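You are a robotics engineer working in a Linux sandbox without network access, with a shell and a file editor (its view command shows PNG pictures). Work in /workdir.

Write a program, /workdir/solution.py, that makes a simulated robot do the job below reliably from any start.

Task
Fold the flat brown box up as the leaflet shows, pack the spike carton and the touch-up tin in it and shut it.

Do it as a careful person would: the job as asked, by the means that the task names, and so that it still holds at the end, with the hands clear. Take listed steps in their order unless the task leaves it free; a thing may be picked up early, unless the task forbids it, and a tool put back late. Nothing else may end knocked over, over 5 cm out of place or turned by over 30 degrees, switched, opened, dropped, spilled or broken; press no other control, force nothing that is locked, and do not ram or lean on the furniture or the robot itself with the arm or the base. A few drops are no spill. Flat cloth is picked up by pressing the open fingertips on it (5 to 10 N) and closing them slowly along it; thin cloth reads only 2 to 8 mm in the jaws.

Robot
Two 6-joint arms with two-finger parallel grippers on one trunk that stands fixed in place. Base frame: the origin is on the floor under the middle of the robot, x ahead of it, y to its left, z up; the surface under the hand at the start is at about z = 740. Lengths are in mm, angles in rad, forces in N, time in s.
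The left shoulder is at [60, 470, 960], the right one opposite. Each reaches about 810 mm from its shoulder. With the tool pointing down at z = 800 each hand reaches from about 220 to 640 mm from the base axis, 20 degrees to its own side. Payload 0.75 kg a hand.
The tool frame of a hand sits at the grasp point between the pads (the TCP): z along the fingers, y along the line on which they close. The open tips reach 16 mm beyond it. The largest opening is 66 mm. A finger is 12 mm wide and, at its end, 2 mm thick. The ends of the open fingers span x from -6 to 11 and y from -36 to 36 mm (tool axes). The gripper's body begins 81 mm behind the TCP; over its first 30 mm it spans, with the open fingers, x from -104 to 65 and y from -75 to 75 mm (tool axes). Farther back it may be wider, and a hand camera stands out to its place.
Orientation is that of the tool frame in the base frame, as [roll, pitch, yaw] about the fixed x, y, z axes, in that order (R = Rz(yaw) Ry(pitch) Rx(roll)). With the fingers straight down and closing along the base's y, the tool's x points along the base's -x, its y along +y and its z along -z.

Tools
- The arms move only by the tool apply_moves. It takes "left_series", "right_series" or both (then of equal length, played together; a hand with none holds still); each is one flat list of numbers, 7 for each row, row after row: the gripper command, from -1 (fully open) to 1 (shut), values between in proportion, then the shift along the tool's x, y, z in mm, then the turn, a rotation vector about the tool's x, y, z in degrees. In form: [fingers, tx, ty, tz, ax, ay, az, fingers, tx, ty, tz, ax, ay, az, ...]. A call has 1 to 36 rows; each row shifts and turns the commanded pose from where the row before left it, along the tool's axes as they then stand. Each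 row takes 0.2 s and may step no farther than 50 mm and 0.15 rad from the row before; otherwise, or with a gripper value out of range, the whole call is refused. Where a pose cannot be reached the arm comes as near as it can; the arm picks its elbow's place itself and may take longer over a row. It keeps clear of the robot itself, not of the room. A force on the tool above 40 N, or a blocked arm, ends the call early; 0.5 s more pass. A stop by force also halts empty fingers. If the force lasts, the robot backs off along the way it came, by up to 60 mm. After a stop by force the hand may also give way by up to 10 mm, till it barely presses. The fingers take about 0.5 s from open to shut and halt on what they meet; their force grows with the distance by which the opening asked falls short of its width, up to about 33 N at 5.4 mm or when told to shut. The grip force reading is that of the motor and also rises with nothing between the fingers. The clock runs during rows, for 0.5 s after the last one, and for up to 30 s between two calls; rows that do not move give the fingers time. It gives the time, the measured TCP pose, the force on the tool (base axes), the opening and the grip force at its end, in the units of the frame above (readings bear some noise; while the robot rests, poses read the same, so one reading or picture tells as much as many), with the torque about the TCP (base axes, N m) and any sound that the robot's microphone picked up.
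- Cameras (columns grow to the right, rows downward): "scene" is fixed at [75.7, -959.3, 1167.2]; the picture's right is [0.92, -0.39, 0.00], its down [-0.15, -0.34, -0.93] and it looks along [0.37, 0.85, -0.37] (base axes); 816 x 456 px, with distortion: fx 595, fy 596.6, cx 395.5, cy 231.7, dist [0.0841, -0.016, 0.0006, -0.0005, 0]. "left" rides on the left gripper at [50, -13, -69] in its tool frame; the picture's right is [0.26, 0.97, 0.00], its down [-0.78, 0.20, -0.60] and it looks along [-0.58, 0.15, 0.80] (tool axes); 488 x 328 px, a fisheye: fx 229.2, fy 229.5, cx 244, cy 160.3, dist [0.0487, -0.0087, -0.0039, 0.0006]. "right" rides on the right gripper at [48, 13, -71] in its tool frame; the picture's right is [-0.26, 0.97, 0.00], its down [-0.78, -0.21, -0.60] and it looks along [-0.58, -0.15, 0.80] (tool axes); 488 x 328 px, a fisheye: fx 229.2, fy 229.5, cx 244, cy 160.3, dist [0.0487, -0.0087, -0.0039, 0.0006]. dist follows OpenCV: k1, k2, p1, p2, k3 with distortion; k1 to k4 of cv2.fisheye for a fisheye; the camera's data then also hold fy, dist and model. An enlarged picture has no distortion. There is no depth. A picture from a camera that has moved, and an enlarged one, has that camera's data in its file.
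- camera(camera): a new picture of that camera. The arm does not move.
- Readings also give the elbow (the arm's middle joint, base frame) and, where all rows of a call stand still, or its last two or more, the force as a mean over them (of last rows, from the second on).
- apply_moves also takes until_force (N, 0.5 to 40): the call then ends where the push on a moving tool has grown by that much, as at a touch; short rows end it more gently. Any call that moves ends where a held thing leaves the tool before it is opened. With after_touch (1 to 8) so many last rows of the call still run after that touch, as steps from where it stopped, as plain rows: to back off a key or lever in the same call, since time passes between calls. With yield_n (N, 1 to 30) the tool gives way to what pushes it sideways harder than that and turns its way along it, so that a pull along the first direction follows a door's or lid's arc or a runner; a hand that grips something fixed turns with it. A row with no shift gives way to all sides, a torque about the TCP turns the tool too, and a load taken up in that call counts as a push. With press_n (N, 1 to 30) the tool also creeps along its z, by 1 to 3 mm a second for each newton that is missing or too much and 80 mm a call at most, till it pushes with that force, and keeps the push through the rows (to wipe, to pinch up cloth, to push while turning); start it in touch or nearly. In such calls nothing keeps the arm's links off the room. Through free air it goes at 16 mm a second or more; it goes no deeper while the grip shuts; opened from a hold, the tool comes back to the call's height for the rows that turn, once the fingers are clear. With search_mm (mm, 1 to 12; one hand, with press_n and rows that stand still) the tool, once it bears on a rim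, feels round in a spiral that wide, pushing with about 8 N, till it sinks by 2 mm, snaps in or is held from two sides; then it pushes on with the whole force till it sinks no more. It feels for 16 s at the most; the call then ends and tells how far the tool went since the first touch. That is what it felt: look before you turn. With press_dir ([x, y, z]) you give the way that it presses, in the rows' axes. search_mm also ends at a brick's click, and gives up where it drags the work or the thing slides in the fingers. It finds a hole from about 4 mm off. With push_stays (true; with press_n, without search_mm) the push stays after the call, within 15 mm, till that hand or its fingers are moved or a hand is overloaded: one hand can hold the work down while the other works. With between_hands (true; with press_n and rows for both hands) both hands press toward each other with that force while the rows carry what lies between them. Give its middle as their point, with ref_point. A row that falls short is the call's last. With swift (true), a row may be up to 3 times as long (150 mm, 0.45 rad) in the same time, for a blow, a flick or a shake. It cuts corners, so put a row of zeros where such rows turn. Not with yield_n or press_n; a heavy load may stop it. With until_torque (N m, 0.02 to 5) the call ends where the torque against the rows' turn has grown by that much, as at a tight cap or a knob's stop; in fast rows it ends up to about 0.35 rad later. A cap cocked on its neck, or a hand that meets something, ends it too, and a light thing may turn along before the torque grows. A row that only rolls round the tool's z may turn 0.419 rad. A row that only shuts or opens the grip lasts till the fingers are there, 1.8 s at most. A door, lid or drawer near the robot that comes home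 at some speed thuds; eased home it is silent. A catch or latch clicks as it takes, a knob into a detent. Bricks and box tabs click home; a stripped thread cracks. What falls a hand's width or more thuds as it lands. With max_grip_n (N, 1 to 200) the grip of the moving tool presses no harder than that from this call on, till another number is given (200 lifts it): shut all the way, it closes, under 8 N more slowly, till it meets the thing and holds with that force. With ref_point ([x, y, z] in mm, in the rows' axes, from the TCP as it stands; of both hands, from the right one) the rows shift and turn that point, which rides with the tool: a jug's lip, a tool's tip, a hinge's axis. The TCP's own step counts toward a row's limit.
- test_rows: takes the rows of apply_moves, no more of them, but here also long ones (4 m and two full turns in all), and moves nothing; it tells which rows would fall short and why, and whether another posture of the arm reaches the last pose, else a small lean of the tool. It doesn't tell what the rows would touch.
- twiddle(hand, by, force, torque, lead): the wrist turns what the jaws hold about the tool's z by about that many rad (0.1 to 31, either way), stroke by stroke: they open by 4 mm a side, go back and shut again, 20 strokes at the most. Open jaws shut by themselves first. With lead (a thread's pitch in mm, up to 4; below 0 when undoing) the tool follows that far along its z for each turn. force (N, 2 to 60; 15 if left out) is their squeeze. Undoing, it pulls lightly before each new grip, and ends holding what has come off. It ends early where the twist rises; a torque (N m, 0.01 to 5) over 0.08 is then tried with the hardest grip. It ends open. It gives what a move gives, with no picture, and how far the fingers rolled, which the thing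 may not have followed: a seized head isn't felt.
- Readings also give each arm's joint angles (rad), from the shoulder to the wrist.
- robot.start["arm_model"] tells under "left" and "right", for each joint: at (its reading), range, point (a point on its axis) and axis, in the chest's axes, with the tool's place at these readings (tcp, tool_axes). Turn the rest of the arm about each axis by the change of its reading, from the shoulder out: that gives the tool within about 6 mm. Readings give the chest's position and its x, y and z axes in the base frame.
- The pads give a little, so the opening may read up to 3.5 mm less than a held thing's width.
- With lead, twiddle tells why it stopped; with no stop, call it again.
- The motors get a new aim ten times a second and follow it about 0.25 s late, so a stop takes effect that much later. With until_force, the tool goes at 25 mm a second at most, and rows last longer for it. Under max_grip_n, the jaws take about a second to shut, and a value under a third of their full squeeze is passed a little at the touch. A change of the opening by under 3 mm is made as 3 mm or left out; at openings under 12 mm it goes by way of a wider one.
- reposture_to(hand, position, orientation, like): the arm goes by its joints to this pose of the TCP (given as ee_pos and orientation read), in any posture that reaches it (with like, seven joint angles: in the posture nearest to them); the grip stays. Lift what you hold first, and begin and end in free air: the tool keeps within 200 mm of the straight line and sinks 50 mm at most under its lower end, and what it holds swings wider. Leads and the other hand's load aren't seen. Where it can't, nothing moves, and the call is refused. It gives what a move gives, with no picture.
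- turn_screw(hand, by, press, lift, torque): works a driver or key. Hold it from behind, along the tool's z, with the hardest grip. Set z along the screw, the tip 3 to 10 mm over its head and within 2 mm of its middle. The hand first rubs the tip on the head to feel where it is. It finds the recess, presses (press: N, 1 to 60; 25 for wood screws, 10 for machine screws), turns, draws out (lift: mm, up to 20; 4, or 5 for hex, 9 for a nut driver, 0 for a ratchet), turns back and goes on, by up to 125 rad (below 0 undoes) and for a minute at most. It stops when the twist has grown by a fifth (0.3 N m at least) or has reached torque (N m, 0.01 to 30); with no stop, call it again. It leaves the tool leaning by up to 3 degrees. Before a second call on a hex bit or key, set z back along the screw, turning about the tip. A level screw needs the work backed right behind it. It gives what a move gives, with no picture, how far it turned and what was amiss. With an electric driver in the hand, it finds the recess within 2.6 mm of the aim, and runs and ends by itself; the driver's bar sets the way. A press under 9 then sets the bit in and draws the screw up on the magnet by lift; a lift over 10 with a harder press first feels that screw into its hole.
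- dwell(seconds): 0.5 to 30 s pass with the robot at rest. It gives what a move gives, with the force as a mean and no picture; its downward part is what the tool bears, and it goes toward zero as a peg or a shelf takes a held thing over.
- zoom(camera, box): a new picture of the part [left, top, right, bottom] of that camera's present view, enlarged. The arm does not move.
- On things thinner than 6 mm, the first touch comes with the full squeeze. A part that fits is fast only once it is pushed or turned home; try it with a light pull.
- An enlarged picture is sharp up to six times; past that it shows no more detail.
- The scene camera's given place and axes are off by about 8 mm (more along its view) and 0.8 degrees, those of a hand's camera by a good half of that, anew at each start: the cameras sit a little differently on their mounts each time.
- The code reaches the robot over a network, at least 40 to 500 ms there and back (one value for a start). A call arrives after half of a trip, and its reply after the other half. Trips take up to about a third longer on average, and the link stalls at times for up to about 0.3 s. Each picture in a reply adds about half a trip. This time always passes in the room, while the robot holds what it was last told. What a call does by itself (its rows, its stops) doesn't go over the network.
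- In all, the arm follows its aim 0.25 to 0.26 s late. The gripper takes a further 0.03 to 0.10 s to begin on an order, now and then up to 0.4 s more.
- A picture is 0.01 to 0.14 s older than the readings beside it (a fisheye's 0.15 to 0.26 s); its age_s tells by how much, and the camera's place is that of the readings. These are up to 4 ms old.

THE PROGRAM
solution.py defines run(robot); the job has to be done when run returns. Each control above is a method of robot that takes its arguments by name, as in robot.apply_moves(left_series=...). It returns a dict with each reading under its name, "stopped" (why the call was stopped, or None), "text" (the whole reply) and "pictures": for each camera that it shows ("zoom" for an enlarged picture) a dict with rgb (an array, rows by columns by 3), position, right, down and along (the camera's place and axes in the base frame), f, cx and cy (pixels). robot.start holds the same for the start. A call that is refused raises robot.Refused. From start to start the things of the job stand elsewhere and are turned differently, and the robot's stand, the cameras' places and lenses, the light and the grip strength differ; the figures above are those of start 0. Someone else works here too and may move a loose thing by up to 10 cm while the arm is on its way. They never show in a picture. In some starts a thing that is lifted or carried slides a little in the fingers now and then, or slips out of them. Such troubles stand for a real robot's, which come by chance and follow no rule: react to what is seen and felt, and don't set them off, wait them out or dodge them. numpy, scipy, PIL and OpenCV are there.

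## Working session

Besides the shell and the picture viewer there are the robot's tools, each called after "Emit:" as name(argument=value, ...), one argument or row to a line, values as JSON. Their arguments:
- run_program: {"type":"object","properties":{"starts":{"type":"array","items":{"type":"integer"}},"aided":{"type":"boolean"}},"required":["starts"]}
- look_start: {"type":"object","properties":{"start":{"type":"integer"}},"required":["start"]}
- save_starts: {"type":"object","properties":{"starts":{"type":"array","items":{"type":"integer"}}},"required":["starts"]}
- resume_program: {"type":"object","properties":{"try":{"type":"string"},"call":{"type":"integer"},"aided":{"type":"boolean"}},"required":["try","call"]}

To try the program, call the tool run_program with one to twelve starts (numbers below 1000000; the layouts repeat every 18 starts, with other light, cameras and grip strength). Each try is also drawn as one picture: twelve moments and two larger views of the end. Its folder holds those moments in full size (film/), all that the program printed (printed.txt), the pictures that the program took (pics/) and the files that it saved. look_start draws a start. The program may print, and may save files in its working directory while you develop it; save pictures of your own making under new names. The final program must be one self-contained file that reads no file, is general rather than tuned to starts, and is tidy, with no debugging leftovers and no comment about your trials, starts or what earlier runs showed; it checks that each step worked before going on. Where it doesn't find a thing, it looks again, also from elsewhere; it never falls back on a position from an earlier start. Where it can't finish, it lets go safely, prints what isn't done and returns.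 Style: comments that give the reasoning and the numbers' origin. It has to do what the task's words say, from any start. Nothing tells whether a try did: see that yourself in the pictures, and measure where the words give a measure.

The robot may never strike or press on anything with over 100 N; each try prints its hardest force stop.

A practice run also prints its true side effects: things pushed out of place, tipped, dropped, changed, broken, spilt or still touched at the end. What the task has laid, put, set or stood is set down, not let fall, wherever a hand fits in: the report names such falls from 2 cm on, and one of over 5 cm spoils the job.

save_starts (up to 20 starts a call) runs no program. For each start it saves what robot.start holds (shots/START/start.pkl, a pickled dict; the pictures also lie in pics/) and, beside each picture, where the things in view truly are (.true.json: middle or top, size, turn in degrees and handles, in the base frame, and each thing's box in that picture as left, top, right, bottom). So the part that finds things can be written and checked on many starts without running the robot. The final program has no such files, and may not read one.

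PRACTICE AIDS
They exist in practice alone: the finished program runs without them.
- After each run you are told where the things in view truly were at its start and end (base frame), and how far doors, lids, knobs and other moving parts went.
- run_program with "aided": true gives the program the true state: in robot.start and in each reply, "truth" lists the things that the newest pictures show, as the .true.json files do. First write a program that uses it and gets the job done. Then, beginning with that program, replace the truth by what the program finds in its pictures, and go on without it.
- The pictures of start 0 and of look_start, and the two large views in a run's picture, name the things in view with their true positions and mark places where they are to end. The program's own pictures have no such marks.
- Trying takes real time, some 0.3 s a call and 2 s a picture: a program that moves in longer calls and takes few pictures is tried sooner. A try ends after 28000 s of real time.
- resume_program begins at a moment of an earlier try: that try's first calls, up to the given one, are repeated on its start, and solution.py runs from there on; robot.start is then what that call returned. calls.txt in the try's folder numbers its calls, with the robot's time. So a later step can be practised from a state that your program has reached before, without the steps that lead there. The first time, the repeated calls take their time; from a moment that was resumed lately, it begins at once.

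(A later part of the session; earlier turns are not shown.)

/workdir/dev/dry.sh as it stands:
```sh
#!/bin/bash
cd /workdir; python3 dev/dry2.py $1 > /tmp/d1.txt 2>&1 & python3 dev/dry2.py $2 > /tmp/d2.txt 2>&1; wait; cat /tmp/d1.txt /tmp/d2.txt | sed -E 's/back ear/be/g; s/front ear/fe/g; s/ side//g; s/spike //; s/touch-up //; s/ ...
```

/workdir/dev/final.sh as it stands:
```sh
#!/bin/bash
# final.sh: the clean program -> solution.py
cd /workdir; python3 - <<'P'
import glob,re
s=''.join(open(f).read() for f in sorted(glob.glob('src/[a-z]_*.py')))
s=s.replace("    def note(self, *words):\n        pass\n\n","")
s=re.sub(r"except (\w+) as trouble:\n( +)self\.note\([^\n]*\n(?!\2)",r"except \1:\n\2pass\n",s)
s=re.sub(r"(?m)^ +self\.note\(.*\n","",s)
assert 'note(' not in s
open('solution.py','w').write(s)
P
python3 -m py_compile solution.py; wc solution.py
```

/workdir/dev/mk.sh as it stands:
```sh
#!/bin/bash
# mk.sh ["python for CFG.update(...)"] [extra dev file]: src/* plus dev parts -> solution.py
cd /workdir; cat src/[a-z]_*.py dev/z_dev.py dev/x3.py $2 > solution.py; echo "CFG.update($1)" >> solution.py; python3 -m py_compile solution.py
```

```bash
cd /workdir; dev/mk.sh ""; time dev/dry.sh 0,1 2,3; cat dev/x3.py
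```

```text
The box is packed and shut. 0|near: park ton 19 carryl(545,160,120) park tin 11 carryl(625,185,0) slide2 17|far: slide2 13|be+: 20|be-: 23|fe+: 9|fe-: slide2 18|prise: 35|front wall: 14|tabs: 30|back wall: slide2 20|wing+: 8|wing-: 11|flap: 22|lid up:|tabs again: 34|carton: 13 carryl(374,3,90)|tin: 19 carryl(435,3,0)|lid shut: 32 n404 cpu19
The box is packed and shut. 1|near: park ton 14 carryl(620,200,-180) park tin 3 carryr(255,-320,150) slide2 17|far: slide2 13|be-: 9|be+: slide2 29|fe-: 18|fe+: 18|prise: 35|front wall: 14|tabs: 30|back wall: slide2 20|wing-: 8|wing+: 11|flap: 8|lid up:|tabs again: 34|carton: 11 carryl(426,-3,90)|tin: 18 carryr(365,-3,150)|lid shut: 32 n404 cpu18
The box is packed and shut. 2|near: park ton 18 carryl(575,225,-90) park tin 17 carryr(245,-295,150) slide2 17|far: slide2 13|be-: 9|be+: slide2 29|fe-: 18|fe+: 18|prise: 35|front wall: 14|tabs: 30|back wall: slide2 20|wing-: 8|wing+: 11|flap: 22|lid up:|tabs again: 34|carton: 11 carryl(374,-3,-90)|tin: 16 carryr(435,-3,30)|lid shut: 32 n404 cpu21
The box is packed and shut. 3|near: park tin 20 carryl(345,305,30) 17|far: slide2 13|be+: 20|be-: 23|fe+: 9|fe-: slide2 18|prise: 35|front wall: 14|tabs: 30|back wall: slide2 20|wing+: 8|wing-: 11|flap: 22|lid up:|tabs again: 34|carton: 11 carryl(374,3,-90)|tin: 19 carryl(435,3,0)|lid shut: 32 n379 cpu17
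import glob, copy
CFG = dict(resume=None, stop=None, truth=True, quiet=())
class Stop(Exception): pass
class Dev(Job):
    def __init__(s, spy):
        s.spy, s.shown, s.states, s.t0 = spy, {}, {}, time.time()
        if CFG['resume']:
            run, n = CFG['resume']; d = (glob.glob(f'/workdir/runs/{run}') or sorted(glob.glob(f'/workdir/runs/{run}_*')))[-1]
            st = pickle.load(open(d + '/states.pkl', 'rb'))[n]; spy.start = st['arms']['reply']; spy.last = spy.start
            Job.__init__(s, spy); spy.n = n; spy.T = st['T']; s.first = CFG.get('first', st['what'])
            s.arms.__dict__.update(st['arms']); s.sight.__dict__.update(st['sight']); s.__dict__.update(st['job'])
        else: Job.__init__(s, spy); s.first = None
    def keep(s, what):
        s.states[s.spy.n] = copy.deepcopy(dict(what=what, T=s.spy.T, arms={k: v for k, v in s.arms.__dict__.items() if k != 'robot'},
            sight={k: v for k, v in s.sight.__dict__.items() if k not in ('robot', 'arms')},
            job={k: v for k, v in s.__dict__.items() if k not in ('spy', 'shown', 'states', 't0', 'arms', 'sight', 'go', 'aim', 'tip', 'first')}))
    def steps(s):
        on = s.first is None
        for step in Job.steps(s):
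            on = on or step[0] == s.first
            if step[0] == CFG['stop']: s.keep(step[0]); log(s.spy.n, 'STOP', step[0]); raise Stop()
            if on: s.what = step[0]; yield step
    def status(s):
        a = s.spy.angles(); out = []
        if a:
            for k, v in a.items():
                if abs(v - s.shown.get(k, 0)) > 1.5: out.append('%s=%d' % (SHORT[k], round(v))); s.shown[k] = v
            p = s.spy.place(); q = s.shown.get('place')
            if q is None or np.hypot(*(p - q)[:2]) > 1.5 or abs((p[2] - q[2] + 180) % 360 - 180) > 0.7:
                out.append('box' + I(p) + ('' if q is None else 'd' + I(place_of(inv(on_table(*q)) @ on_table(*p))))); s.shown['place'] = p
            for name in CARTON, TIN:
                if name in s.spy.T:
                    t = s.spy.T[name]; c = np.r_[t.get('centre', t.get('top')), t.get('yaw', 0) * (name == CARTON), t.get('tilt', 0)]
                    if np.abs(c - s.shown.get(name, 0)).max() > 2: out.append(name[-3:] + I(c)); s.shown[name] = c
        if s.arms.heard != s.shown.get('heard', ''): out.append('HEARD ' + s.arms.heard[len(s.shown.get('heard', '')):]); s.shown['heard'] = s.arms.heard
        return ' '.join(out)
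    def note(s, what, *w):
        s.note2(what, *w)
        key = (getattr(s, 'what', ''), what); s.shown[key] = s.shown.get(key, 0) + 1
        if (*key, s.shown[key]) in CFG.get('fault', ()): raise Trouble('FAULT ' + what)
    def note2(s, what, *w):
        if what == 'step': s.keep(s.what); log('\n%d ==== %s  t=%.0f real=%.0f' % (s.spy.n, s.what, s.arms.reply['t'], time.time() - s.t0)); return
        if what == 'travel' and w[0] >= 8 or not what: return
        if w and isinstance(w[0], ValueError): log(traceback.format_exc()[-900:])
        if what == 'look':
            cams, q = w; x, ang = q.x, q.angles; p = s.spy.place(); a = s.spy.angles()
            txt = '%s %.2f/%d' % (cams, q.share, q.count)
            if p is not None: txt += ' err' + I(np.r_[(x[:3] - p)[:2], (x[2] - p[2] + 180) % 360 - 180])
            txt += ' d' + I(place_of(inv(s.B) @ on_table(*x[:3])))
            if cams != 'left' and cams != 'right': txt += ' [' + ' '.join('%s=%d' % (SHORT[k], round(v)) for k, v in ang.items() if k in s.expected or abs(v - s.angles[k]) > 5) + ']'
            if a: txt += ''.join(' %s%+d' % (SHORT[k], round(v - a[k])) for k, v in ang.items() if k in a and abs(v - a[k]) > 3.5)
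        elif what == 'plan':
            how = w[1]; txt = 'm=%.0f ' % w[0]
            if how: txt += how[0] + ''.join(' along%s side%d flip%d' % (I(k.origin[:2]), k.side, k.flip) for k in how if isinstance(k, Across))
        else:
            txt = ''
            for k in w:
                if isinstance(k, str) and k in HANDS:
                    txt += ' %s%s%s w%d f%s' % (k[0].upper(), I(s.tip(k)), I(s.tip(k) - tip_of(s.aim(k))), round(s.arms.width(k)), I(s.B[:3, :3].T @ s.arms.reply[k + '_ft_force']))
                elif isinstance(k, np.ndarray): txt += ' ' + I(place_of(k) if k.ndim == 2 else k)
                else: txt += ' %.1f' % k if isinstance(k, float) else ' ' + str(k)
        log(s.spy.n, what, txt.strip(), '|', s.status())
    def begin(s):
        if not CFG['resume']:
            Job.begin(s); log('begin', I(place_of(s.B)), {k[-3:]: I(place_of(T)) for k, T in s.items.items()}, '|', s.status())
        if CFG.get('hook'): CFG['hook'](s)
def run(robot):
    spy = Spy(robot); J = Dev(spy); spy.job = J
    import builtins; globals()['print'] = lambda *a, **k: builtins.print(*a, **k) if k else log('RESULT' if not a[0].startswith('Once') else 'AGAIN', *a)
    try: J.work(); log('DONE', J.status())
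    except Stop: pass
    except Exception: log(traceback.format_exc()[-1200:])
    spy.n in J.states or J.keep('end'); log('end n=%d t=%.0f real=%.0f' % (spy.n, J.arms.reply['t'], time.time() - J.t0))
    pickle.dump(J.states, open('states.pkl', 'wb')); spy.save()
real	0m39.797s
user	1m14.987s
sys	0m0.394s
```

```bash
cd /workdir; dev/final.sh; python3 dev/unused.py; grep -n "^ *pass$" solution.py; cp solution.py /workdir/dev/final_v1.py
```

```text
  1978  14920 108895 solution.py
plan_prise {'angles'}
plan_lock {'angles'}
longest 147 11
[]
```

Emit:
run_program(
  starts=[1000,1001,1002,1003,1004,1005,1006,1007,1008,1009,1010,1011],
  aided=false,
)

```text
start 1000: the program ran to its end; ended at 1081 s after 561 calls; force stops 0; side effects: none; picture: runs/091_start1000/film.png
truly, at the start (base frame, mm): flat brown box middle [515.0, -238.0, 742.0], turned 2.0 degrees; spike carton middle [329.0, 101.0, 750.0], turned 56.0 degrees; flat brown box inside top [514.0, -236.0, 743.0], turned 2.0 degrees; touch-up tin middle [479.0, 228.0, 750.0], turned 146.0 degrees; flat brown box left side middle [401.0, -242.0, 742.0], turned to -0.0 degrees (shut 90.0, open 0.0); flat brown box left front ear middle [406.0, -350.0, 742.0], turned to -0.0 degrees (shut 90.0, open 0.0); flat brown box front wall middle [519.0, -346.0, 742.0], turned to 0.0 degrees (shut 90.0, open 0.0); flat brown box left back ear middle [397.0, -135.0, 742.0], turned to -0.0 degrees (shut 90.0, open 0.0); flat brown box wall top middle [520.0, -376.0, 742.0], turned to -0.0 degrees (shut 90.0, open 0.0); flat brown box inner wall middle [521.0, -405.0, 742.0], turned to 0.0 degrees (shut 90.0, open 0.0); flat brown box back wall middle [510.0, -129.0, 742.0], turned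 to -0.1 degrees (shut 90.0, open 0.0); flat brown box right side middle [628.0, -233.0, 742.0], turned to -0.0 degrees (shut 90.0, open 0.0); flat brown box right front ear middle [632.0, -340.0, 742.0], turned to -0.0 degrees (shut 90.0, open 0.0); flat brown box right back ear middle [623.0, -126.0, 742.0], turned to -0.0 degrees (shut 90.0, open 0.0); flat brown box left lid wing middle [403.0, -27.0, 741.0], turned to -0.0 degrees (shut 90.0, open 0.0); blue spike middle [601.0, -505.0, 785.0], turned -90.0 degrees
truly, at the end (base frame, mm): flat brown box middle [412.0, -20.0, 741.0], turned -2.0 degrees; flat brown box wall top middle [409.0, -98.0, 795.0], turned to 89.5 degrees (shut 90.0, open 0.0); flat brown box front wall middle [409.0, -102.0, 768.0], turned to 89.5 degrees (shut 90.0, open 0.0); flat brown box inner wall middle [409.0, -95.0, 768.0], turned to 89.7 degrees (shut 90.0, open 0.0); blue spike middle [601.0, -505.0, 785.0], turned -90.0 degrees; flat brown box back wall middle [415.0, 63.0, 768.0], turned to 87.8 degrees (shut 90.0, open 0.0); flat brown box left back ear middle [357.0, 60.0, 768.0], turned to 89.5 degrees (shut 90.0, open 0.0); flat brown box lid middle [412.0, -13.0, 791.0], turned to 94.6 degrees (shut 90.0, open 0.0); blue spike middle [651.0, -505.0, 785.0], turned -90.0 degrees; flat brown box left side middle [325.0, -17.0, 768.0], turned to 89.7 degrees (shut 90.0, open 0.0); flat brown box left lid wing middle [333.0, -13.0, 771.0], turned to 97.7 degrees (shut 90.0, open 0.0); flat brown box right side middle [498.0, -23.0, 768.0], turned to 89.7 degrees (shut 90.0, open 0.0); drilled block middle [678.0, -505.0, 760.0], turned -90.0 degrees; blue spike middle [703.0, -505.0, 785.0], turned -90.0 degrees
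truly, parts that move: flat brown box left side turns from 90 (shut) to 0 (open) degrees: -0 at the start, -0 to 160.6 on the way, 89.7 at the end; flat brown box left front ear turns from 90 (shut) to 0 (open) degrees: -0 at the start, -77.1 to 140.3 on the way, 89.6 at the end; flat brown box front wall turns from 90 (shut) to 0 (open) degrees: 0 at the start, 0 to 90.7 on the way, 89.5 at the end; flat brown box left back ear turns from 90 (shut) to 0 (open) degrees: -0 at the start, -77 to 141.8 on the way, 89.5 at the end; flat brown box wall top turns from 90 (shut) to 0 (open) degrees: -0 at the start, -0 to 98.4 on the way, 89.5 at the end; flat brown box inner wall turns from 90 (shut) to 0 (open) degrees: 0 at the start, 0 to 110.1 on the way, 89.7 at the end; flat brown box back wall turns from 90 (shut) to 0 (open) degrees: -0.1 at the start, -1.6 to 90.5 on the way, 87.8 at the end; flat brown box right side turns from 90 (shut) to 0 (open) degrees: -0 at the start, -0 to 161.1 on the way, 89.7 at the end
The box is packed and shut.

start 1001: the program ran to its end; ended at 1095 s after 554 calls; force stops 0; side effects: none; picture: runs/091_start1001/film.png
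truly, at the start (base frame, mm): flat brown box middle [312.0, -172.0, 742.0], turned 7.0 degrees; spike carton middle [496.0, 125.0, 750.0], turned 173.0 degrees; flat brown box inside top [311.0, -170.0, 743.0], turned 7.0 degrees; touch-up tin middle [405.0, 221.0, 750.0], turned 28.0 degrees; flat brown box lid flap middle [275.0, 135.0, 741.0], turned to -0.0 degrees (shut 90.0, open 0.0); flat brown box right lid wing middle [388.0, 53.0, 741.0], turned to -0.0 degrees (shut 90.0, open 0.0); flat brown box lid middle [286.0, 38.0, 741.0], turned to 0.1 degrees (shut 90.0, open 0.0); flat brown box back wall middle [299.0, -65.0, 742.0], turned to -0.1 degrees (shut 90.0, open 0.0); flat brown box right side middle [424.0, -158.0, 742.0], turned to -0.0 degrees (shut 90.0, open 0.0); flat brown box left side middle [199.0, -186.0, 742.0], turned to -0.0 degrees (shut 90.0, open 0.0); flat brown box front wall middle [325.0, -280.0, 742.0], turned to 0.0 degrees (shut 90.0, open 0.0); flat brown box left lid wing middle [184.0, 29.0, 741.0], turned to -0.0 degrees (shut 90.0, open 0.0); flat brown box right back ear middle [411.0, -52.0, 742.0], turned to -0.0 degrees (shut 90.0, open 0.0); flat brown box left back ear middle [187.0, -79.0, 742.0], turned to -0.0 degrees (shut 90.0, open 0.0); flat brown box wall top middle [328.0, -309.0, 742.0], turned to -0.0 degrees (shut 90.0, open 0.0); flat brown box right front ear middle [437.0, -265.0, 742.0], turned to -0.0 degrees (shut 90.0, open 0.0)
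truly, at the end (base frame, mm): flat brown box middle [402.0, -24.0, 741.0], turned -3.0 degrees; blue spike middle [501.0, -505.0, 785.0], turned -90.0 degrees; flat brown box wall top middle [399.0, -102.0, 795.0], turned to 87.6 degrees (shut 90.0, open 0.0); flat brown box front wall middle [398.0, -106.0, 768.0], turned to 89.5 degrees (shut 90.0, open 0.0); blue spike middle [551.0, -505.0, 785.0], turned -90.0 degrees; flat brown box inner wall middle [399.0, -99.0, 769.0], turned to 91.6 degrees (shut 90.0, open 0.0); blue spike middle [603.0, -505.0, 785.0], turned -90.0 degrees; flat brown box back wall middle [406.0, 59.0, 768.0], turned to 87.8 degrees (shut 90.0, open 0.0); drilled block middle [578.0, -505.0, 760.0], turned -90.0 degrees; flat brown box left back ear middle [349.0, 57.0, 768.0], turned to 89.5 degrees (shut 90.0, open 0.0); flat brown box right back ear middle [463.0, 52.0, 768.0], turned to 89.5 degrees (shut 90.0, open 0.0); flat brown box lid middle [403.0, -17.0, 792.0], turned to 94.4 degrees (shut 90.0, open 0.0); flat brown box left side middle [316.0, -20.0, 768.0], turned to 89.7 degrees (shut 90.0, open 0.0); flat brown box left lid wing middle [323.0, -16.0, 771.0], turned to 97.4 degrees (shut 90.0, open 0.0); blue spike middle [657.0, -505.0, 785.0], turned -90.0 degrees; flat brown box right side middle [489.0, -28.0, 768.0], turned to 89.7 degrees (shut 90.0, open 0.0)
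truly, parts that move: flat brown box lid flap turns from 90 (shut) to 0 (open) degrees: -0 at the start, -0 to 120.9 on the way, 85.4 at the end; flat brown box right lid wing turns from 90 (shut) to 0 (open) degrees: -0 at the start, -0 to 172 on the way, 99.2 at the end; flat brown box lid turns from 90 (shut) to 0 (open) degrees: 0.1 at the start, -1.1 to 94.7 on the way, 94.4 at the end; flat brown box back wall turns from 90 (shut) to 0 (open) degrees: -0.1 at the start, -1.6 to 90.5 on the way, 87.8 at the end; flat brown box right side turns from 90 (shut) to 0 (open) degrees: -0 at the start, -0 to 161.1 on the way, 89.7 at the end; flat brown box left side turns from 90 (shut) to 0 (open) degrees: -0 at the start, -0 to 160.8 on the way, 89.7 at the end; flat brown box front wall turns from 90 (shut) to 0 (open) degrees: 0 at the start, 0 to 90.8 on the way, 89.5 at the end; flat brown box left lid wing turns from 90 (shut) to 0 (open) degrees: -0 at the start, -0 to 172 on the way, 97.4 at the end
The box is packed and shut.

start 1002: the program ran to its end; ended at 1106 s after 539 calls; force stops 0; side effects: none; picture: runs/091_start1002/film.png
truly, at the start (base frame, mm): flat brown box middle [441.0, -44.0, 742.0], turned -161.0 degrees; spike carton middle [459.0, 231.0, 750.0], turned -81.0 degrees; flat brown box inside top [442.0, -45.0, 743.0], turned -161.0 degrees; touch-up tin middle [345.0, 231.0, 750.0], turned 29.0 degrees; flat brown box right side middle [334.0, -81.0, 742.0], turned to -0.0 degrees (shut 90.0, open 0.0); flat brown box right front ear middle [299.0, 20.0, 742.0], turned to -0.0 degrees (shut 90.0, open 0.0); flat brown box right back ear middle [370.0, -183.0, 742.0], turned to -0.0 degrees (shut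 90.0, open 0.0); flat brown box inner wall middle [386.0, 115.0, 742.0], turned to 0.0 degrees (shut 90.0, open 0.0); flat brown box wall top middle [395.0, 87.0, 742.0], turned to -0.0 degrees (shut 90.0, open 0.0); flat brown box front wall middle [405.0, 59.0, 742.0], turned to 0.0 degrees (shut 90.0, open 0.0); flat brown box left front ear middle [512.0, 95.0, 742.0], turned to -0.0 degrees (shut 90.0, open 0.0); flat brown box back wall middle [477.0, -146.0, 742.0], turned to -0.1 degrees (shut 90.0, open 0.0); flat brown box right lid wing middle [416.0, -280.0, 741.0], turned to -0.0 degrees (shut 90.0, open 0.0); flat brown box left side middle [548.0, -6.0, 742.0], turned to -0.0 degrees (shut 90.0, open 0.0); flat brown box lid middle [511.0, -243.0, 741.0], turned to 0.1 degrees (shut 90.0, open 0.0); flat brown box left back ear middle [583.0, -108.0, 742.0], turned to -0.0 degrees (shut 90.0, open 0.0)
truly, at the end (base frame, mm): flat brown box middle [409.0, 10.0, 741.0], turned -179.0 degrees; blue spike middle [501.0, -505.0, 785.0], turned -90.0 degrees; blue spike middle [551.0, -505.0, 785.0], turned -90.0 degrees; flat brown box wall top middle [407.0, 89.0, 795.0], turned to 89.7 degrees (shut 90.0, open 0.0); flat brown box front wall middle [407.0, 92.0, 768.0], turned to 89.5 degrees (shut 90.0, open 0.0); flat brown box right front ear middle [350.0, 88.0, 768.0], turned to 89.6 degrees (shut 90.0, open 0.0); flat brown box inner wall middle [407.0, 85.0, 768.0], turned to 89.5 degrees (shut 90.0, open 0.0); blue spike middle [603.0, -505.0, 785.0], turned -90.0 degrees; drilled block middle [578.0, -505.0, 760.0], turned -90.0 degrees; flat brown box back wall middle [410.0, -72.0, 768.0], turned to 87.8 degrees (shut 90.0, open 0.0);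 blue spike middle [657.0, -505.0, 785.0], turned -90.0 degrees; flat brown box lid middle [409.0, 3.0, 791.0], turned to 94.6 degrees (shut 90.0, open 0.0); flat brown box right side middle [322.0, 9.0, 768.0], turned to 89.7 degrees (shut 90.0, open 0.0); flat brown box right lid wing middle [329.0, 5.0, 771.0], turned to 98.1 degrees (shut 90.0, open 0.0); flat brown box left side middle [495.0, 12.0, 768.0], turned to 89.7 degrees (shut 90.0, open 0.0)
truly, parts that move: flat brown box right side turns from 90 (shut) to 0 (open) degrees: -0 at the start, -0 to 160.6 on the way, 89.7 at the end; flat brown box right front ear turns from 90 (shut) to 0 (open) degrees: -0 at the start, -76.8 to 140.9 on the way, 89.6 at the end; flat brown box right back ear turns from 90 (shut) to 0 (open) degrees: -0 at the start, -76.8 to 141.6 on the way, 89.5 at the end; flat brown box inner wall turns from 90 (shut) to 0 (open) degrees: 0 at the start, -1.5 to 109.6 on the way, 89.5 at the end; flat brown box wall top turns from 90 (shut) to 0 (open) degrees: -0 at the start, -1.5 to 98.6 on the way, 89.7 at the end; flat brown box front wall turns from 90 (shut) to 0 (open) degrees: 0 at the start, -1.2 to 90.8 on the way, 89.5 at the end; flat brown box left front ear turns from 90 (shut) to 0 (open) degrees: -0 at the start, -78.9 to 138.2 on the way, 89.6 at the end; flat brown box back wall turns from 90 (shut) to 0 (open) degrees: -0.1 at the start, -1.7 to 90.5 on the way, 87.8 at the end
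The box is packed and shut.

start 1003: the program ran to its end; ended at 1188 s after 617 calls; force stops 0; side effects: none; picture: runs/091_start1003/film.png
truly, at the start (base frame, mm): flat brown box middle [497.0, -245.0, 742.0], turned 162.0 degrees; spike carton middle [501.0, 64.0, 750.0], turned -11.0 degrees; flat brown box inside top [496.0, -247.0, 743.0], turned 162.0 degrees; touch-up tin middle [382.0, 119.0, 750.0], turned 70.0 degrees; flat brown box back wall middle [463.0, -348.0, 742.0], turned to -0.1 degrees (shut 90.0, open 0.0); flat brown box lid middle [431.0, -446.0, 741.0], turned to 0.1 degrees (shut 90.0, open 0.0); flat brown box right back ear middle [356.0, -312.0, 742.0], turned to -0.0 degrees (shut 90.0, open 0.0); flat brown box left back ear middle [571.0, -383.0, 742.0], turned to -0.0 degrees (shut 90.0, open 0.0); flat brown box right lid wing middle [332.0, -417.0, 741.0], turned to -0.0 degrees (shut 90.0, open 0.0); flat brown box left lid wing middle [527.0, -481.0, 741.0], turned to -0.0 degrees (shut 90.0, open 0.0); flat brown box right front ear middle [423.0, -107.0, 742.0], turned to -0.0 degrees (shut 90.0, open 0.0); flat brown box lid flap middle [400.0, -539.0, 741.0], turned to -0.0 degrees (shut 90.0, open 0.0); flat brown box right side middle [389.0, -210.0, 742.0], turned to -0.0 degrees (shut 90.0, open 0.0); flat brown box left side middle [604.0, -280.0, 742.0], turned to -0.0 degrees (shut 90.0, open 0.0); blue spike middle [601.0, -605.0, 785.0], turned -90.0 degrees; flat brown box inner wall middle [549.0, -86.0, 742.0], turned to 0.0 degrees (shut 90.0, open 0.0)
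truly, at the end (base frame, mm): flat brown box middle [403.0, 13.0, 741.0], turned -179.0 degrees; flat brown box wall top middle [401.0, 91.0, 795.0], turned to 89.0 degrees (shut 90.0, open 0.0); flat brown box front wall middle [401.0, 95.0, 768.0], turned to 89.5 degrees (shut 90.0, open 0.0); flat brown box right front ear middle [344.0, 90.0, 768.0], turned to 89.6 degrees (shut 90.0, open 0.0); flat brown box inner wall middle [401.0, 88.0, 768.0], turned to 90.2 degrees (shut 90.0, open 0.0); flat brown box back wall middle [405.0, -70.0, 768.0], turned to 87.8 degrees (shut 90.0, open 0.0); flat brown box lid middle [403.0, 6.0, 791.0], turned to 94.6 degrees (shut 90.0, open 0.0); flat brown box right side middle [316.0, 11.0, 768.0], turned to 89.7 degrees (shut 90.0, open 0.0); flat brown box right lid wing middle [324.0, 7.0, 771.0], turned to 97.9 degrees (shut 90.0, open 0.0); blue spike middle [601.0, -605.0, 785.0], turned -90.0 degrees; flat brown box left side middle [490.0, 15.0, 768.0], turned to 89.7 degrees (shut 90.0, open 0.0); blue spike middle [651.0, -605.0, 785.0], turned -90.0 degrees; drilled block middle [678.0, -605.0, 760.0], turned -90.0 degrees; blue spike middle [703.0, -605.0, 785.0], turned -90.0 degrees
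truly, parts that move: flat brown box back wall turns from 90 (shut) to 0 (open) degrees: -0.1 at the start, -1.6 to 90.5 on the way, 87.8 at the end; flat brown box lid turns from 90 (shut) to 0 (open) degrees: 0.1 at the start, -1.1 to 94.7 on the way, 94.6 at the end; flat brown box right back ear turns from 90 (shut) to 0 (open) degrees: -0 at the start, -77.6 to 141 on the way, 89.5 at the end; flat brown box left back ear turns from 90 (shut) to 0 (open) degrees: -0 at the start, -78.8 to 136.9 on the way, 89.5 at the end; flat brown box right lid wing turns from 90 (shut) to 0 (open) degrees: -0 at the start, -0 to 172 on the way, 97.9 at the end; flat brown box left lid wing turns from 90 (shut) to 0 (open) degrees: -0 at the start, -0 to 172 on the way, 98.5 at the end; flat brown box right front ear turns from 90 (shut) to 0 (open) degrees: -0 at the start, -77.6 to 140.7 on the way, 89.6 at the end; flat brown box lid flap turns from 90 (shut) to 0 (open) degrees: -0 at the start, -0 to 116 on the way, 85.1 at the end
Once more, near side: the touch-up tin is not where it was
The box is packed and shut.

start 1004: the program ran to its end; ended at 1514 s after 681 calls; force stops 1, the hardest at 40 N; side effects: none; picture: runs/091_start1004/film.png
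truly, at the start (base frame, mm): flat brown box middle [418.0, -67.0, 742.0], turned 175.0 degrees; spike carton middle [605.0, 207.0, 750.0], turned 147.0 degrees; flat brown box inside top [418.0, -69.0, 743.0], turned 175.0 degrees; touch-up tin middle [421.0, 228.0, 750.0], turned -140.0 degrees; flat brown box inner wall middle [433.0, 100.0, 742.0], turned to 0.0 degrees (shut 90.0, open 0.0); flat brown box wall top middle [431.0, 70.0, 742.0], turned to -0.0 degrees (shut 90.0, open 0.0); flat brown box right front ear middle [315.0, 50.0, 742.0], turned to -0.0 degrees (shut 90.0, open 0.0); flat brown box front wall middle [428.0, 41.0, 742.0], turned to 0.0 degrees (shut 90.0, open 0.0); flat brown box right back ear middle [296.0, -164.0, 742.0], turned to -0.0 degrees (shut 90.0, open 0.0); flat brown box right side middle [306.0, -57.0, 742.0], turned to -0.0 degrees (shut 90.0, open 0.0); flat brown box back wall middle [409.0, -175.0, 742.0], turned to -0.1 degrees (shut 90.0, open 0.0); flat brown box left front ear middle [541.0, 30.0, 742.0], turned to -0.0 degrees (shut 90.0, open 0.0); flat brown box right lid wing middle [298.0, -272.0, 741.0], turned to -0.0 degrees (shut 90.0, open 0.0); flat brown box lid middle [400.0, -278.0, 741.0], turned to 0.1 degrees (shut 90.0, open 0.0); flat brown box left back ear middle [522.0, -184.0, 742.0], turned to -0.0 degrees (shut 90.0, open 0.0); flat brown box left side middle [531.0, -77.0, 742.0], turned to -0.0 degrees (shut 90.0, open 0.0)
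truly, at the end (base frame, mm): flat brown box middle [404.0, 26.0, 741.0], turned -179.0 degrees; blue spike middle [551.0, -455.0, 785.0], turned -90.0 degrees; flat brown box wall top middle [404.0, 104.0, 795.0], turned to 88.8 degrees (shut 90.0, open 0.0); blue spike middle [601.0, -455.0, 785.0], turned -90.0 degrees; flat brown box front wall middle [404.0, 107.0, 768.0], turned to 89.5 degrees (shut 90.0, open 0.0); flat brown box right front ear middle [346.0, 103.0, 768.0], turned to 89.6 degrees (shut 90.0, open 0.0); flat brown box inner wall middle [404.0, 100.0, 769.0], turned to 90.4 degrees (shut 90.0, open 0.0); drilled block middle [628.0, -455.0, 760.0], turned -90.0 degrees; blue spike middle [653.0, -455.0, 785.0], turned -90.0 degrees; flat brown box back wall middle [405.0, -57.0, 768.0], turned to 87.8 degrees (shut 90.0, open 0.0); flat brown box lid middle [405.0, 19.0, 791.0], turned to 94.7 degrees (shut 90.0, open 0.0); flat brown box right side middle [318.0, 25.0, 768.0], turned to 89.7 degrees (shut 90.0, open 0.0); flat brown box right lid wing middle [325.0, 20.0, 771.0], turned to 98.2 degrees (shut 90.0, open 0.0); blue spike middle [707.0, -455.0, 785.0], turned -90.0 degrees; flat brown box left side middle [491.0, 27.0, 768.0], turned to 89.7 degrees (shut 90.0, open 0.0)
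truly, parts that move: flat brown box inner wall turns from 90 (shut) to 0 (open) degrees: 0 at the start, 0 to 109.5 on the way, 90.4 at the end; flat brown box wall top turns from 90 (shut) to 0 (open) degrees: -0 at the start, -0.2 to 98.5 on the way, 88.8 at the end; flat brown box right front ear turns from 90 (shut) to 0 (open) degrees: -0 at the start, -77.4 to 141.1 on the way, 89.6 at the end; flat brown box front wall turns from 90 (shut) to 0 (open) degrees: 0 at the start, 0 to 91.3 on the way, 89.5 at the end; flat brown box right back ear turns from 90 (shut) to 0 (open) degrees: -0 at the start, -77.4 to 141.5 on the way, 89.5 at the end; flat brown box right side turns from 90 (shut) to 0 (open) degrees: -0 at the start, -0 to 160.8 on the way, 89.7 at the end; flat brown box back wall turns from 90 (shut) to 0 (open) degrees: -0.1 at the start, -1.5 to 90.5 on the way, 87.8 at the end; flat brown box left front ear turns from 90 (shut) to 0 (open) degrees: -0 at the start, -78.8 to 137.6 on the way, 89.6 at the end
Once more, near side: stopped in row 6 (left hand): the force on the tool passed its limit at 40 N (the readings are from after the stop); the commanded pose is now the measured one
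Once more, back wall: it did not come out right
Once more, back wall: it did not come out right
Once more, back wall: it did not come out right
Once more, back wall: it did not come out right
The box is packed and shut.

start 1005: the program ran to its end; ended at 1082 s after 571 calls; force stops 0; side effects: none; picture: runs/091_start1005/film.png
truly, at the start (base frame, mm): flat brown box middle [475.0, -125.0, 742.0], turned 137.0 degrees; spike carton middle [363.0, 158.0, 750.0], turned 54.0 degrees; flat brown box inside top [474.0, -126.0, 743.0], turned 137.0 degrees; touch-up tin middle [296.0, -12.0, 750.0], turned -54.0 degrees; flat brown box right front ear middle [465.0, 31.0, 742.0], turned to -0.0 degrees (shut 90.0, open 0.0); flat brown box right side middle [392.0, -48.0, 742.0], turned to -0.0 degrees (shut 90.0, open 0.0); flat brown box back wall middle [401.0, -204.0, 742.0], turned to -0.1 degrees (shut 90.0, open 0.0); flat brown box lid middle [331.0, -280.0, 741.0], turned to 0.1 degrees (shut 90.0, open 0.0); flat brown box left back ear middle [484.0, -281.0, 742.0], turned to -0.0 degrees (shut 90.0, open 0.0); flat brown box right back ear middle [319.0, -127.0, 742.0], turned to -0.0 degrees (shut 90.0, open 0.0); flat brown box left lid wing middle [404.0, -352.0, 741.0], turned to -0.0 degrees (shut 90.0, open 0.0); flat brown box right lid wing middle [254.0, -213.0, 741.0], turned to -0.0 degrees (shut 90.0, open 0.0); flat brown box lid flap middle [264.0, -352.0, 741.0], turned to -0.0 degrees (shut 90.0, open 0.0); flat brown box left side middle [558.0, -202.0, 742.0], turned to -0.0 degrees (shut 90.0, open 0.0); flat brown box front wall middle [548.0, -46.0, 742.0], turned to 0.0 degrees (shut 90.0, open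 0.0); flat brown box wall top middle [569.0, -24.0, 742.0], turned to -0.0 degrees (shut 90.0, open 0.0)
truly, at the end (base frame, mm): flat brown box middle [403.0, 20.0, 741.0], turned -178.0 degrees; flat brown box wall top middle [399.0, 98.0, 795.0], turned to 88.8 degrees (shut 90.0, open 0.0); flat brown box front wall middle [399.0, 102.0, 768.0], turned to 89.5 degrees (shut 90.0, open 0.0); flat brown box right front ear middle [342.0, 96.0, 768.0], turned to 89.6 degrees (shut 90.0, open 0.0); flat brown box inner wall middle [400.0, 94.0, 769.0], turned to 90.5 degrees (shut 90.0, open 0.0); blue spike middle [551.0, -555.0, 785.0], turned -90.0 degrees; blue spike middle [601.0, -555.0, 785.0], turned -90.0 degrees; flat brown box back wall middle [406.0, -63.0, 768.0], turned to 87.8 degrees (shut 90.0, open 0.0); flat brown box lid middle [403.0, 13.0, 791.0], turned to 94.6 degrees (shut 90.0, open 0.0); flat brown box right side middle [316.0, 16.0, 768.0], turned to 89.7 degrees (shut 90.0, open 0.0); flat brown box right lid wing middle [324.0, 12.0, 771.0], turned to 97.9 degrees (shut 90.0, open 0.0); drilled block middle [628.0, -555.0, 760.0], turned -90.0 degrees; blue spike middle [653.0, -555.0, 785.0], turned -90.0 degrees; flat brown box left side middle [489.0, 23.0, 768.0], turned to 89.7 degrees (shut 90.0, open 0.0); blue spike middle [707.0, -555.0, 785.0], turned -90.0 degrees; leaflet middle [788.0, -204.0, 873.0], turned -94.0 degrees
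truly, parts that move: flat brown box right front ear turns from 90 (shut) to 0 (open) degrees: -0 at the start, -76.9 to 141.4 on the way, 89.6 at the end; flat brown box right side turns from 90 (shut) to 0 (open) degrees: -0 at the start, -0 to 160.6 on the way, 89.7 at the end; flat brown box back wall turns from 90 (shut) to 0 (open) degrees: -0.1 at the start, -1.5 to 90.5 on the way, 87.8 at the end; flat brown box lid turns from 90 (shut) to 0 (open) degrees: 0.1 at the start, -0.9 to 94.7 on the way, 94.6 at the end; flat brown box left back ear turns from 90 (shut) to 0 (open) degrees: -0 at the start, -78.8 to 139.4 on the way, 89.5 at the end; flat brown box right back ear turns from 90 (shut) to 0 (open) degrees: -0 at the start, -76.8 to 140.3 on the way, 89.5 at the end; flat brown box left lid wing turns from 90 (shut) to 0 (open) degrees: -0 at the start, -0 to 172 on the way, 98.3 at the end; flat brown box right lid wing turns from 90 (shut) to 0 (open) degrees: -0 at the start, -0 to 172 on the way, 97.9 at the end
The box is packed and shut.

start 1006: the program ran to its end; ended at 1164 s after 582 calls; force stops 0; side effects: none; picture: runs/091_start1006/film.png
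truly, at the start (base frame, mm): flat brown box middle [546.0, -243.0, 741.0], turned 30.0 degrees; spike carton middle [340.0, 25.0, 753.0], turned -114.0 degrees; flat brown box inside top [545.0, -242.0, 743.0], turned 30.0 degrees; touch-up tin middle [454.0, 131.0, 750.0], turned -137.0 degrees; flat brown box lid flap middle [392.0, 25.0, 741.0], turned to -0.0 degrees (shut 90.0, open 0.0); flat brown box left back ear middle [395.0, -206.0, 741.0], turned to 0.0 degrees (shut 90.0, open 0.0); flat brown box left lid wing middle [351.0, -108.0, 742.0], turned to 0.0 degrees (shut 90.0, open 0.0); flat brown box left side middle [448.0, -300.0, 741.0], turned to 0.0 degrees (shut 90.0, open 0.0); flat brown box lid middle [441.0, -60.0, 742.0], turned to 0.0 degrees (shut 90.0, open 0.0); flat brown box back wall middle [492.0, -149.0, 741.0], turned to -0.0 degrees (shut 90.0, open 0.0); flat brown box right lid wing middle [528.0, -6.0, 742.0], turned to 0.0 degrees (shut 90.0, open 0.0); flat brown box left front ear middle [502.0, -393.0, 742.0], turned to 0.0 degrees (shut 90.0, open 0.0); flat brown box front wall middle [600.0, -337.0, 741.0], turned to -0.0 degrees (shut 90.0, open 0.0)
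truly, at the end (base frame, mm): flat brown box middle [412.0, -22.0, 741.0], turned -2.0 degrees; flat brown box wall top middle [409.0, -101.0, 795.0], turned to 88.8 degrees (shut 90.0, open 0.0); flat brown box front wall middle [409.0, -104.0, 768.0], turned to 89.5 degrees (shut 90.0, open 0.0); flat brown box inner wall middle [409.0, -97.0, 769.0], turned to 90.5 degrees (shut 90.0, open 0.0); blue spike middle [551.0, -555.0, 785.0], turned -90.0 degrees; flat brown box back wall middle [415.0, 60.0, 768.0], turned to 87.8 degrees (shut 90.0, open 0.0); flat brown box left back ear middle [358.0, 58.0, 768.0], turned to 89.5 degrees (shut 90.0, open 0.0); blue spike middle [601.0, -555.0, 785.0], turned -90.0 degrees; flat brown box lid middle [413.0, -15.0, 791.0], turned to 94.6 degrees (shut 90.0, open 0.0); flat brown box left side middle [326.0, -19.0, 768.0], turned to 89.7 degrees (shut 90.0, open 0.0); flat brown box left lid wing middle [333.0, -15.0, 771.0], turned to 98.0 degrees (shut 90.0, open 0.0); flat brown box right side middle [499.0, -26.0, 768.0], turned to 89.7 degrees (shut 90.0, open 0.0); blue spike middle [653.0, -555.0, 785.0], turned -90.0 degrees; drilled block middle [628.0, -555.0, 760.0], turned -90.0 degrees; blue spike middle [707.0, -555.0, 785.0], turned -90.0 degrees
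truly, parts that move: flat brown box lid flap turns from 90 (shut) to 0 (open) degrees: -0 at the start, -0.1 to 118.7 on the way, 85.1 at the end; flat brown box left back ear turns from 90 (shut) to 0 (open) degrees: 0 at the start, -77.9 to 140.5 on the way, 89.5 at the end; flat brown box left lid wing turns from 90 (shut) to 0 (open) degrees: 0 at the start, 0 to 172 on the way, 98 at the end; flat brown box left side turns from 90 (shut) to 0 (open) degrees: 0 at the start, 0 to 160.9 on the way, 89.7 at the end; flat brown box lid turns from 90 (shut) to 0 (open) degrees: 0 at the start, -1.1 to 94.7 on the way, 94.6 at the end; flat brown box back wall turns from 90 (shut) to 0 (open) degrees: -0 at the start, -1.7 to 90.5 on the way, 87.8 at the end; flat brown box right lid wing turns from 90 (shut) to 0 (open) degrees: 0 at the start, 0 to 172 on the way, 99.1 at the end; flat brown box left front ear turns from 90 (shut) to 0 (open) degrees: 0 at the start, -78 to 139.7 on the way, 89.6 at the end
Once more, near side: the touch-up tin is not where it was
The box is packed and shut.

start 1007: the program ran to its end; ended at 1265 s after 661 calls; force stops 0; side effects: none; picture: runs/091_start1007/film.png
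truly, at the start (base frame, mm): flat brown box middle [482.0, -186.0, 742.0], turned 169.0 degrees; spike carton middle [564.0, 74.0, 750.0], turned 19.0 degrees; flat brown box inside top [482.0, -188.0, 743.0], turned 169.0 degrees; touch-up tin middle [375.0, 83.0, 750.0], turned 42.0 degrees; flat brown box right front ear middle [391.0, -59.0, 742.0], turned to -0.0 degrees (shut 90.0, open 0.0); flat brown box right back ear middle [350.0, -270.0, 742.0], turned to -0.0 degrees (shut 90.0, open 0.0); flat brown box inner wall middle [514.0, -21.0, 742.0], turned to 0.0 degrees (shut 90.0, open 0.0); flat brown box wall top middle [508.0, -50.0, 742.0], turned to -0.0 degrees (shut 90.0, open 0.0); flat brown box right side middle [371.0, -164.0, 742.0], turned to -0.0 degrees (shut 90.0, open 0.0); flat brown box right lid wing middle [341.0, -377.0, 741.0], turned to -0.0 degrees (shut 90.0, open 0.0); flat brown box front wall middle [502.0, -80.0, 742.0], turned to 0.0 degrees (shut 90.0, open 0.0); flat brown box back wall middle [461.0, -292.0, 742.0], turned to -0.1 degrees (shut 90.0, open 0.0); flat brown box lid middle [442.0, -393.0, 741.0], turned to 0.1 degrees (shut 90.0, open 0.0); flat brown box left back ear middle [572.0, -313.0, 742.0], turned to -0.0 degrees (shut 90.0, open 0.0); flat brown box lid flap middle [423.0, -490.0, 741.0], turned to -0.0 degrees (shut 90.0, open 0.0); flat brown box left lid wing middle [542.0, -416.0, 741.0], turned to -0.0 degrees (shut 90.0, open 0.0)
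truly, at the end (base frame, mm): flat brown box middle [404.0, 25.0, 741.0], turned -179.0 degrees; flat brown box wall top middle [403.0, 104.0, 795.0], turned to 90.3 degrees (shut 90.0, open 0.0); flat brown box front wall middle [403.0, 107.0, 768.0], turned to 89.5 degrees (shut 90.0, open 0.0); flat brown box right front ear middle [345.0, 103.0, 768.0], turned to 89.6 degrees (shut 90.0, open 0.0); flat brown box inner wall middle [403.0, 100.0, 768.0], turned to 88.9 degrees (shut 90.0, open 0.0); flat brown box back wall middle [406.0, -57.0, 768.0], turned to 87.8 degrees (shut 90.0, open 0.0); flat brown box left back ear middle [463.0, -52.0, 768.0], turned to 89.5 degrees (shut 90.0, open 0.0); blue spike middle [551.0, -605.0, 785.0], turned -90.0 degrees; flat brown box lid middle [404.0, 18.0, 791.0], turned to 94.6 degrees (shut 90.0, open 0.0); flat brown box right side middle [317.0, 24.0, 768.0], turned to 89.7 degrees (shut 90.0, open 0.0); flat brown box right lid wing middle [325.0, 19.0, 771.0], turned to 97.8 degrees (shut 90.0, open 0.0); blue spike middle [601.0, -605.0, 785.0], turned -90.0 degrees; flat brown box left side middle [491.0, 27.0, 768.0], turned to 89.7 degrees (shut 90.0, open 0.0); flat brown box left lid wing middle [483.0, 22.0, 771.0], turned to 98.6 degrees (shut 90.0, open 0.0); drilled block middle [628.0, -605.0, 760.0], turned -90.0 degrees; blue spike middle [653.0, -605.0, 785.0], turned -90.0 degrees
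truly, parts that move: flat brown box right front ear turns from 90 (shut) to 0 (open) degrees: -0 at the start, -75.9 to 139.3 on the way, 89.6 at the end; flat brown box right back ear turns from 90 (shut) to 0 (open) degrees: -0 at the start, -75.9 to 140.7 on the way, 89.5 at the end; flat brown box inner wall turns from 90 (shut) to 0 (open) degrees: 0 at the start, -5.9 to 110.1 on the way, 88.9 at the end; flat brown box wall top turns from 90 (shut) to 0 (open) degrees: -0 at the start, -7 to 98.5 on the way, 90.3 at the end; flat brown box right side turns from 90 (shut) to 0 (open) degrees: -0 at the start, -0 to 160.4 on the way, 89.7 at the end; flat brown box right lid wing turns from 90 (shut) to 0 (open) degrees: -0 at the start, -0 to 172 on the way, 97.8 at the end; flat brown box front wall turns from 90 (shut) to 0 (open) degrees: 0 at the start, -13.8 to 91.2 on the way, 89.5 at the end; flat brown box back wall turns from 90 (shut) to 0 (open) degrees: -0.1 at the start, -1.6 to 90.5 on the way, 87.8 at the end
Once more, near side: stopped in row 3 (left hand): the held thing left the tool; the commanded pose is now the measured one
Once more, near side: the touch-up tin is not where it was
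Once more, front bent: it did not come out right
Once more, touch-up tin: stopped in row 3 (left hand): the held thing left the tool; the commanded pose is now the measured one
The box is packed and shut.

start 1008: the program ran to its end; ended at 1128 s after 557 calls; force stops 0; side effects: none; picture: runs/091_start1008/film.png
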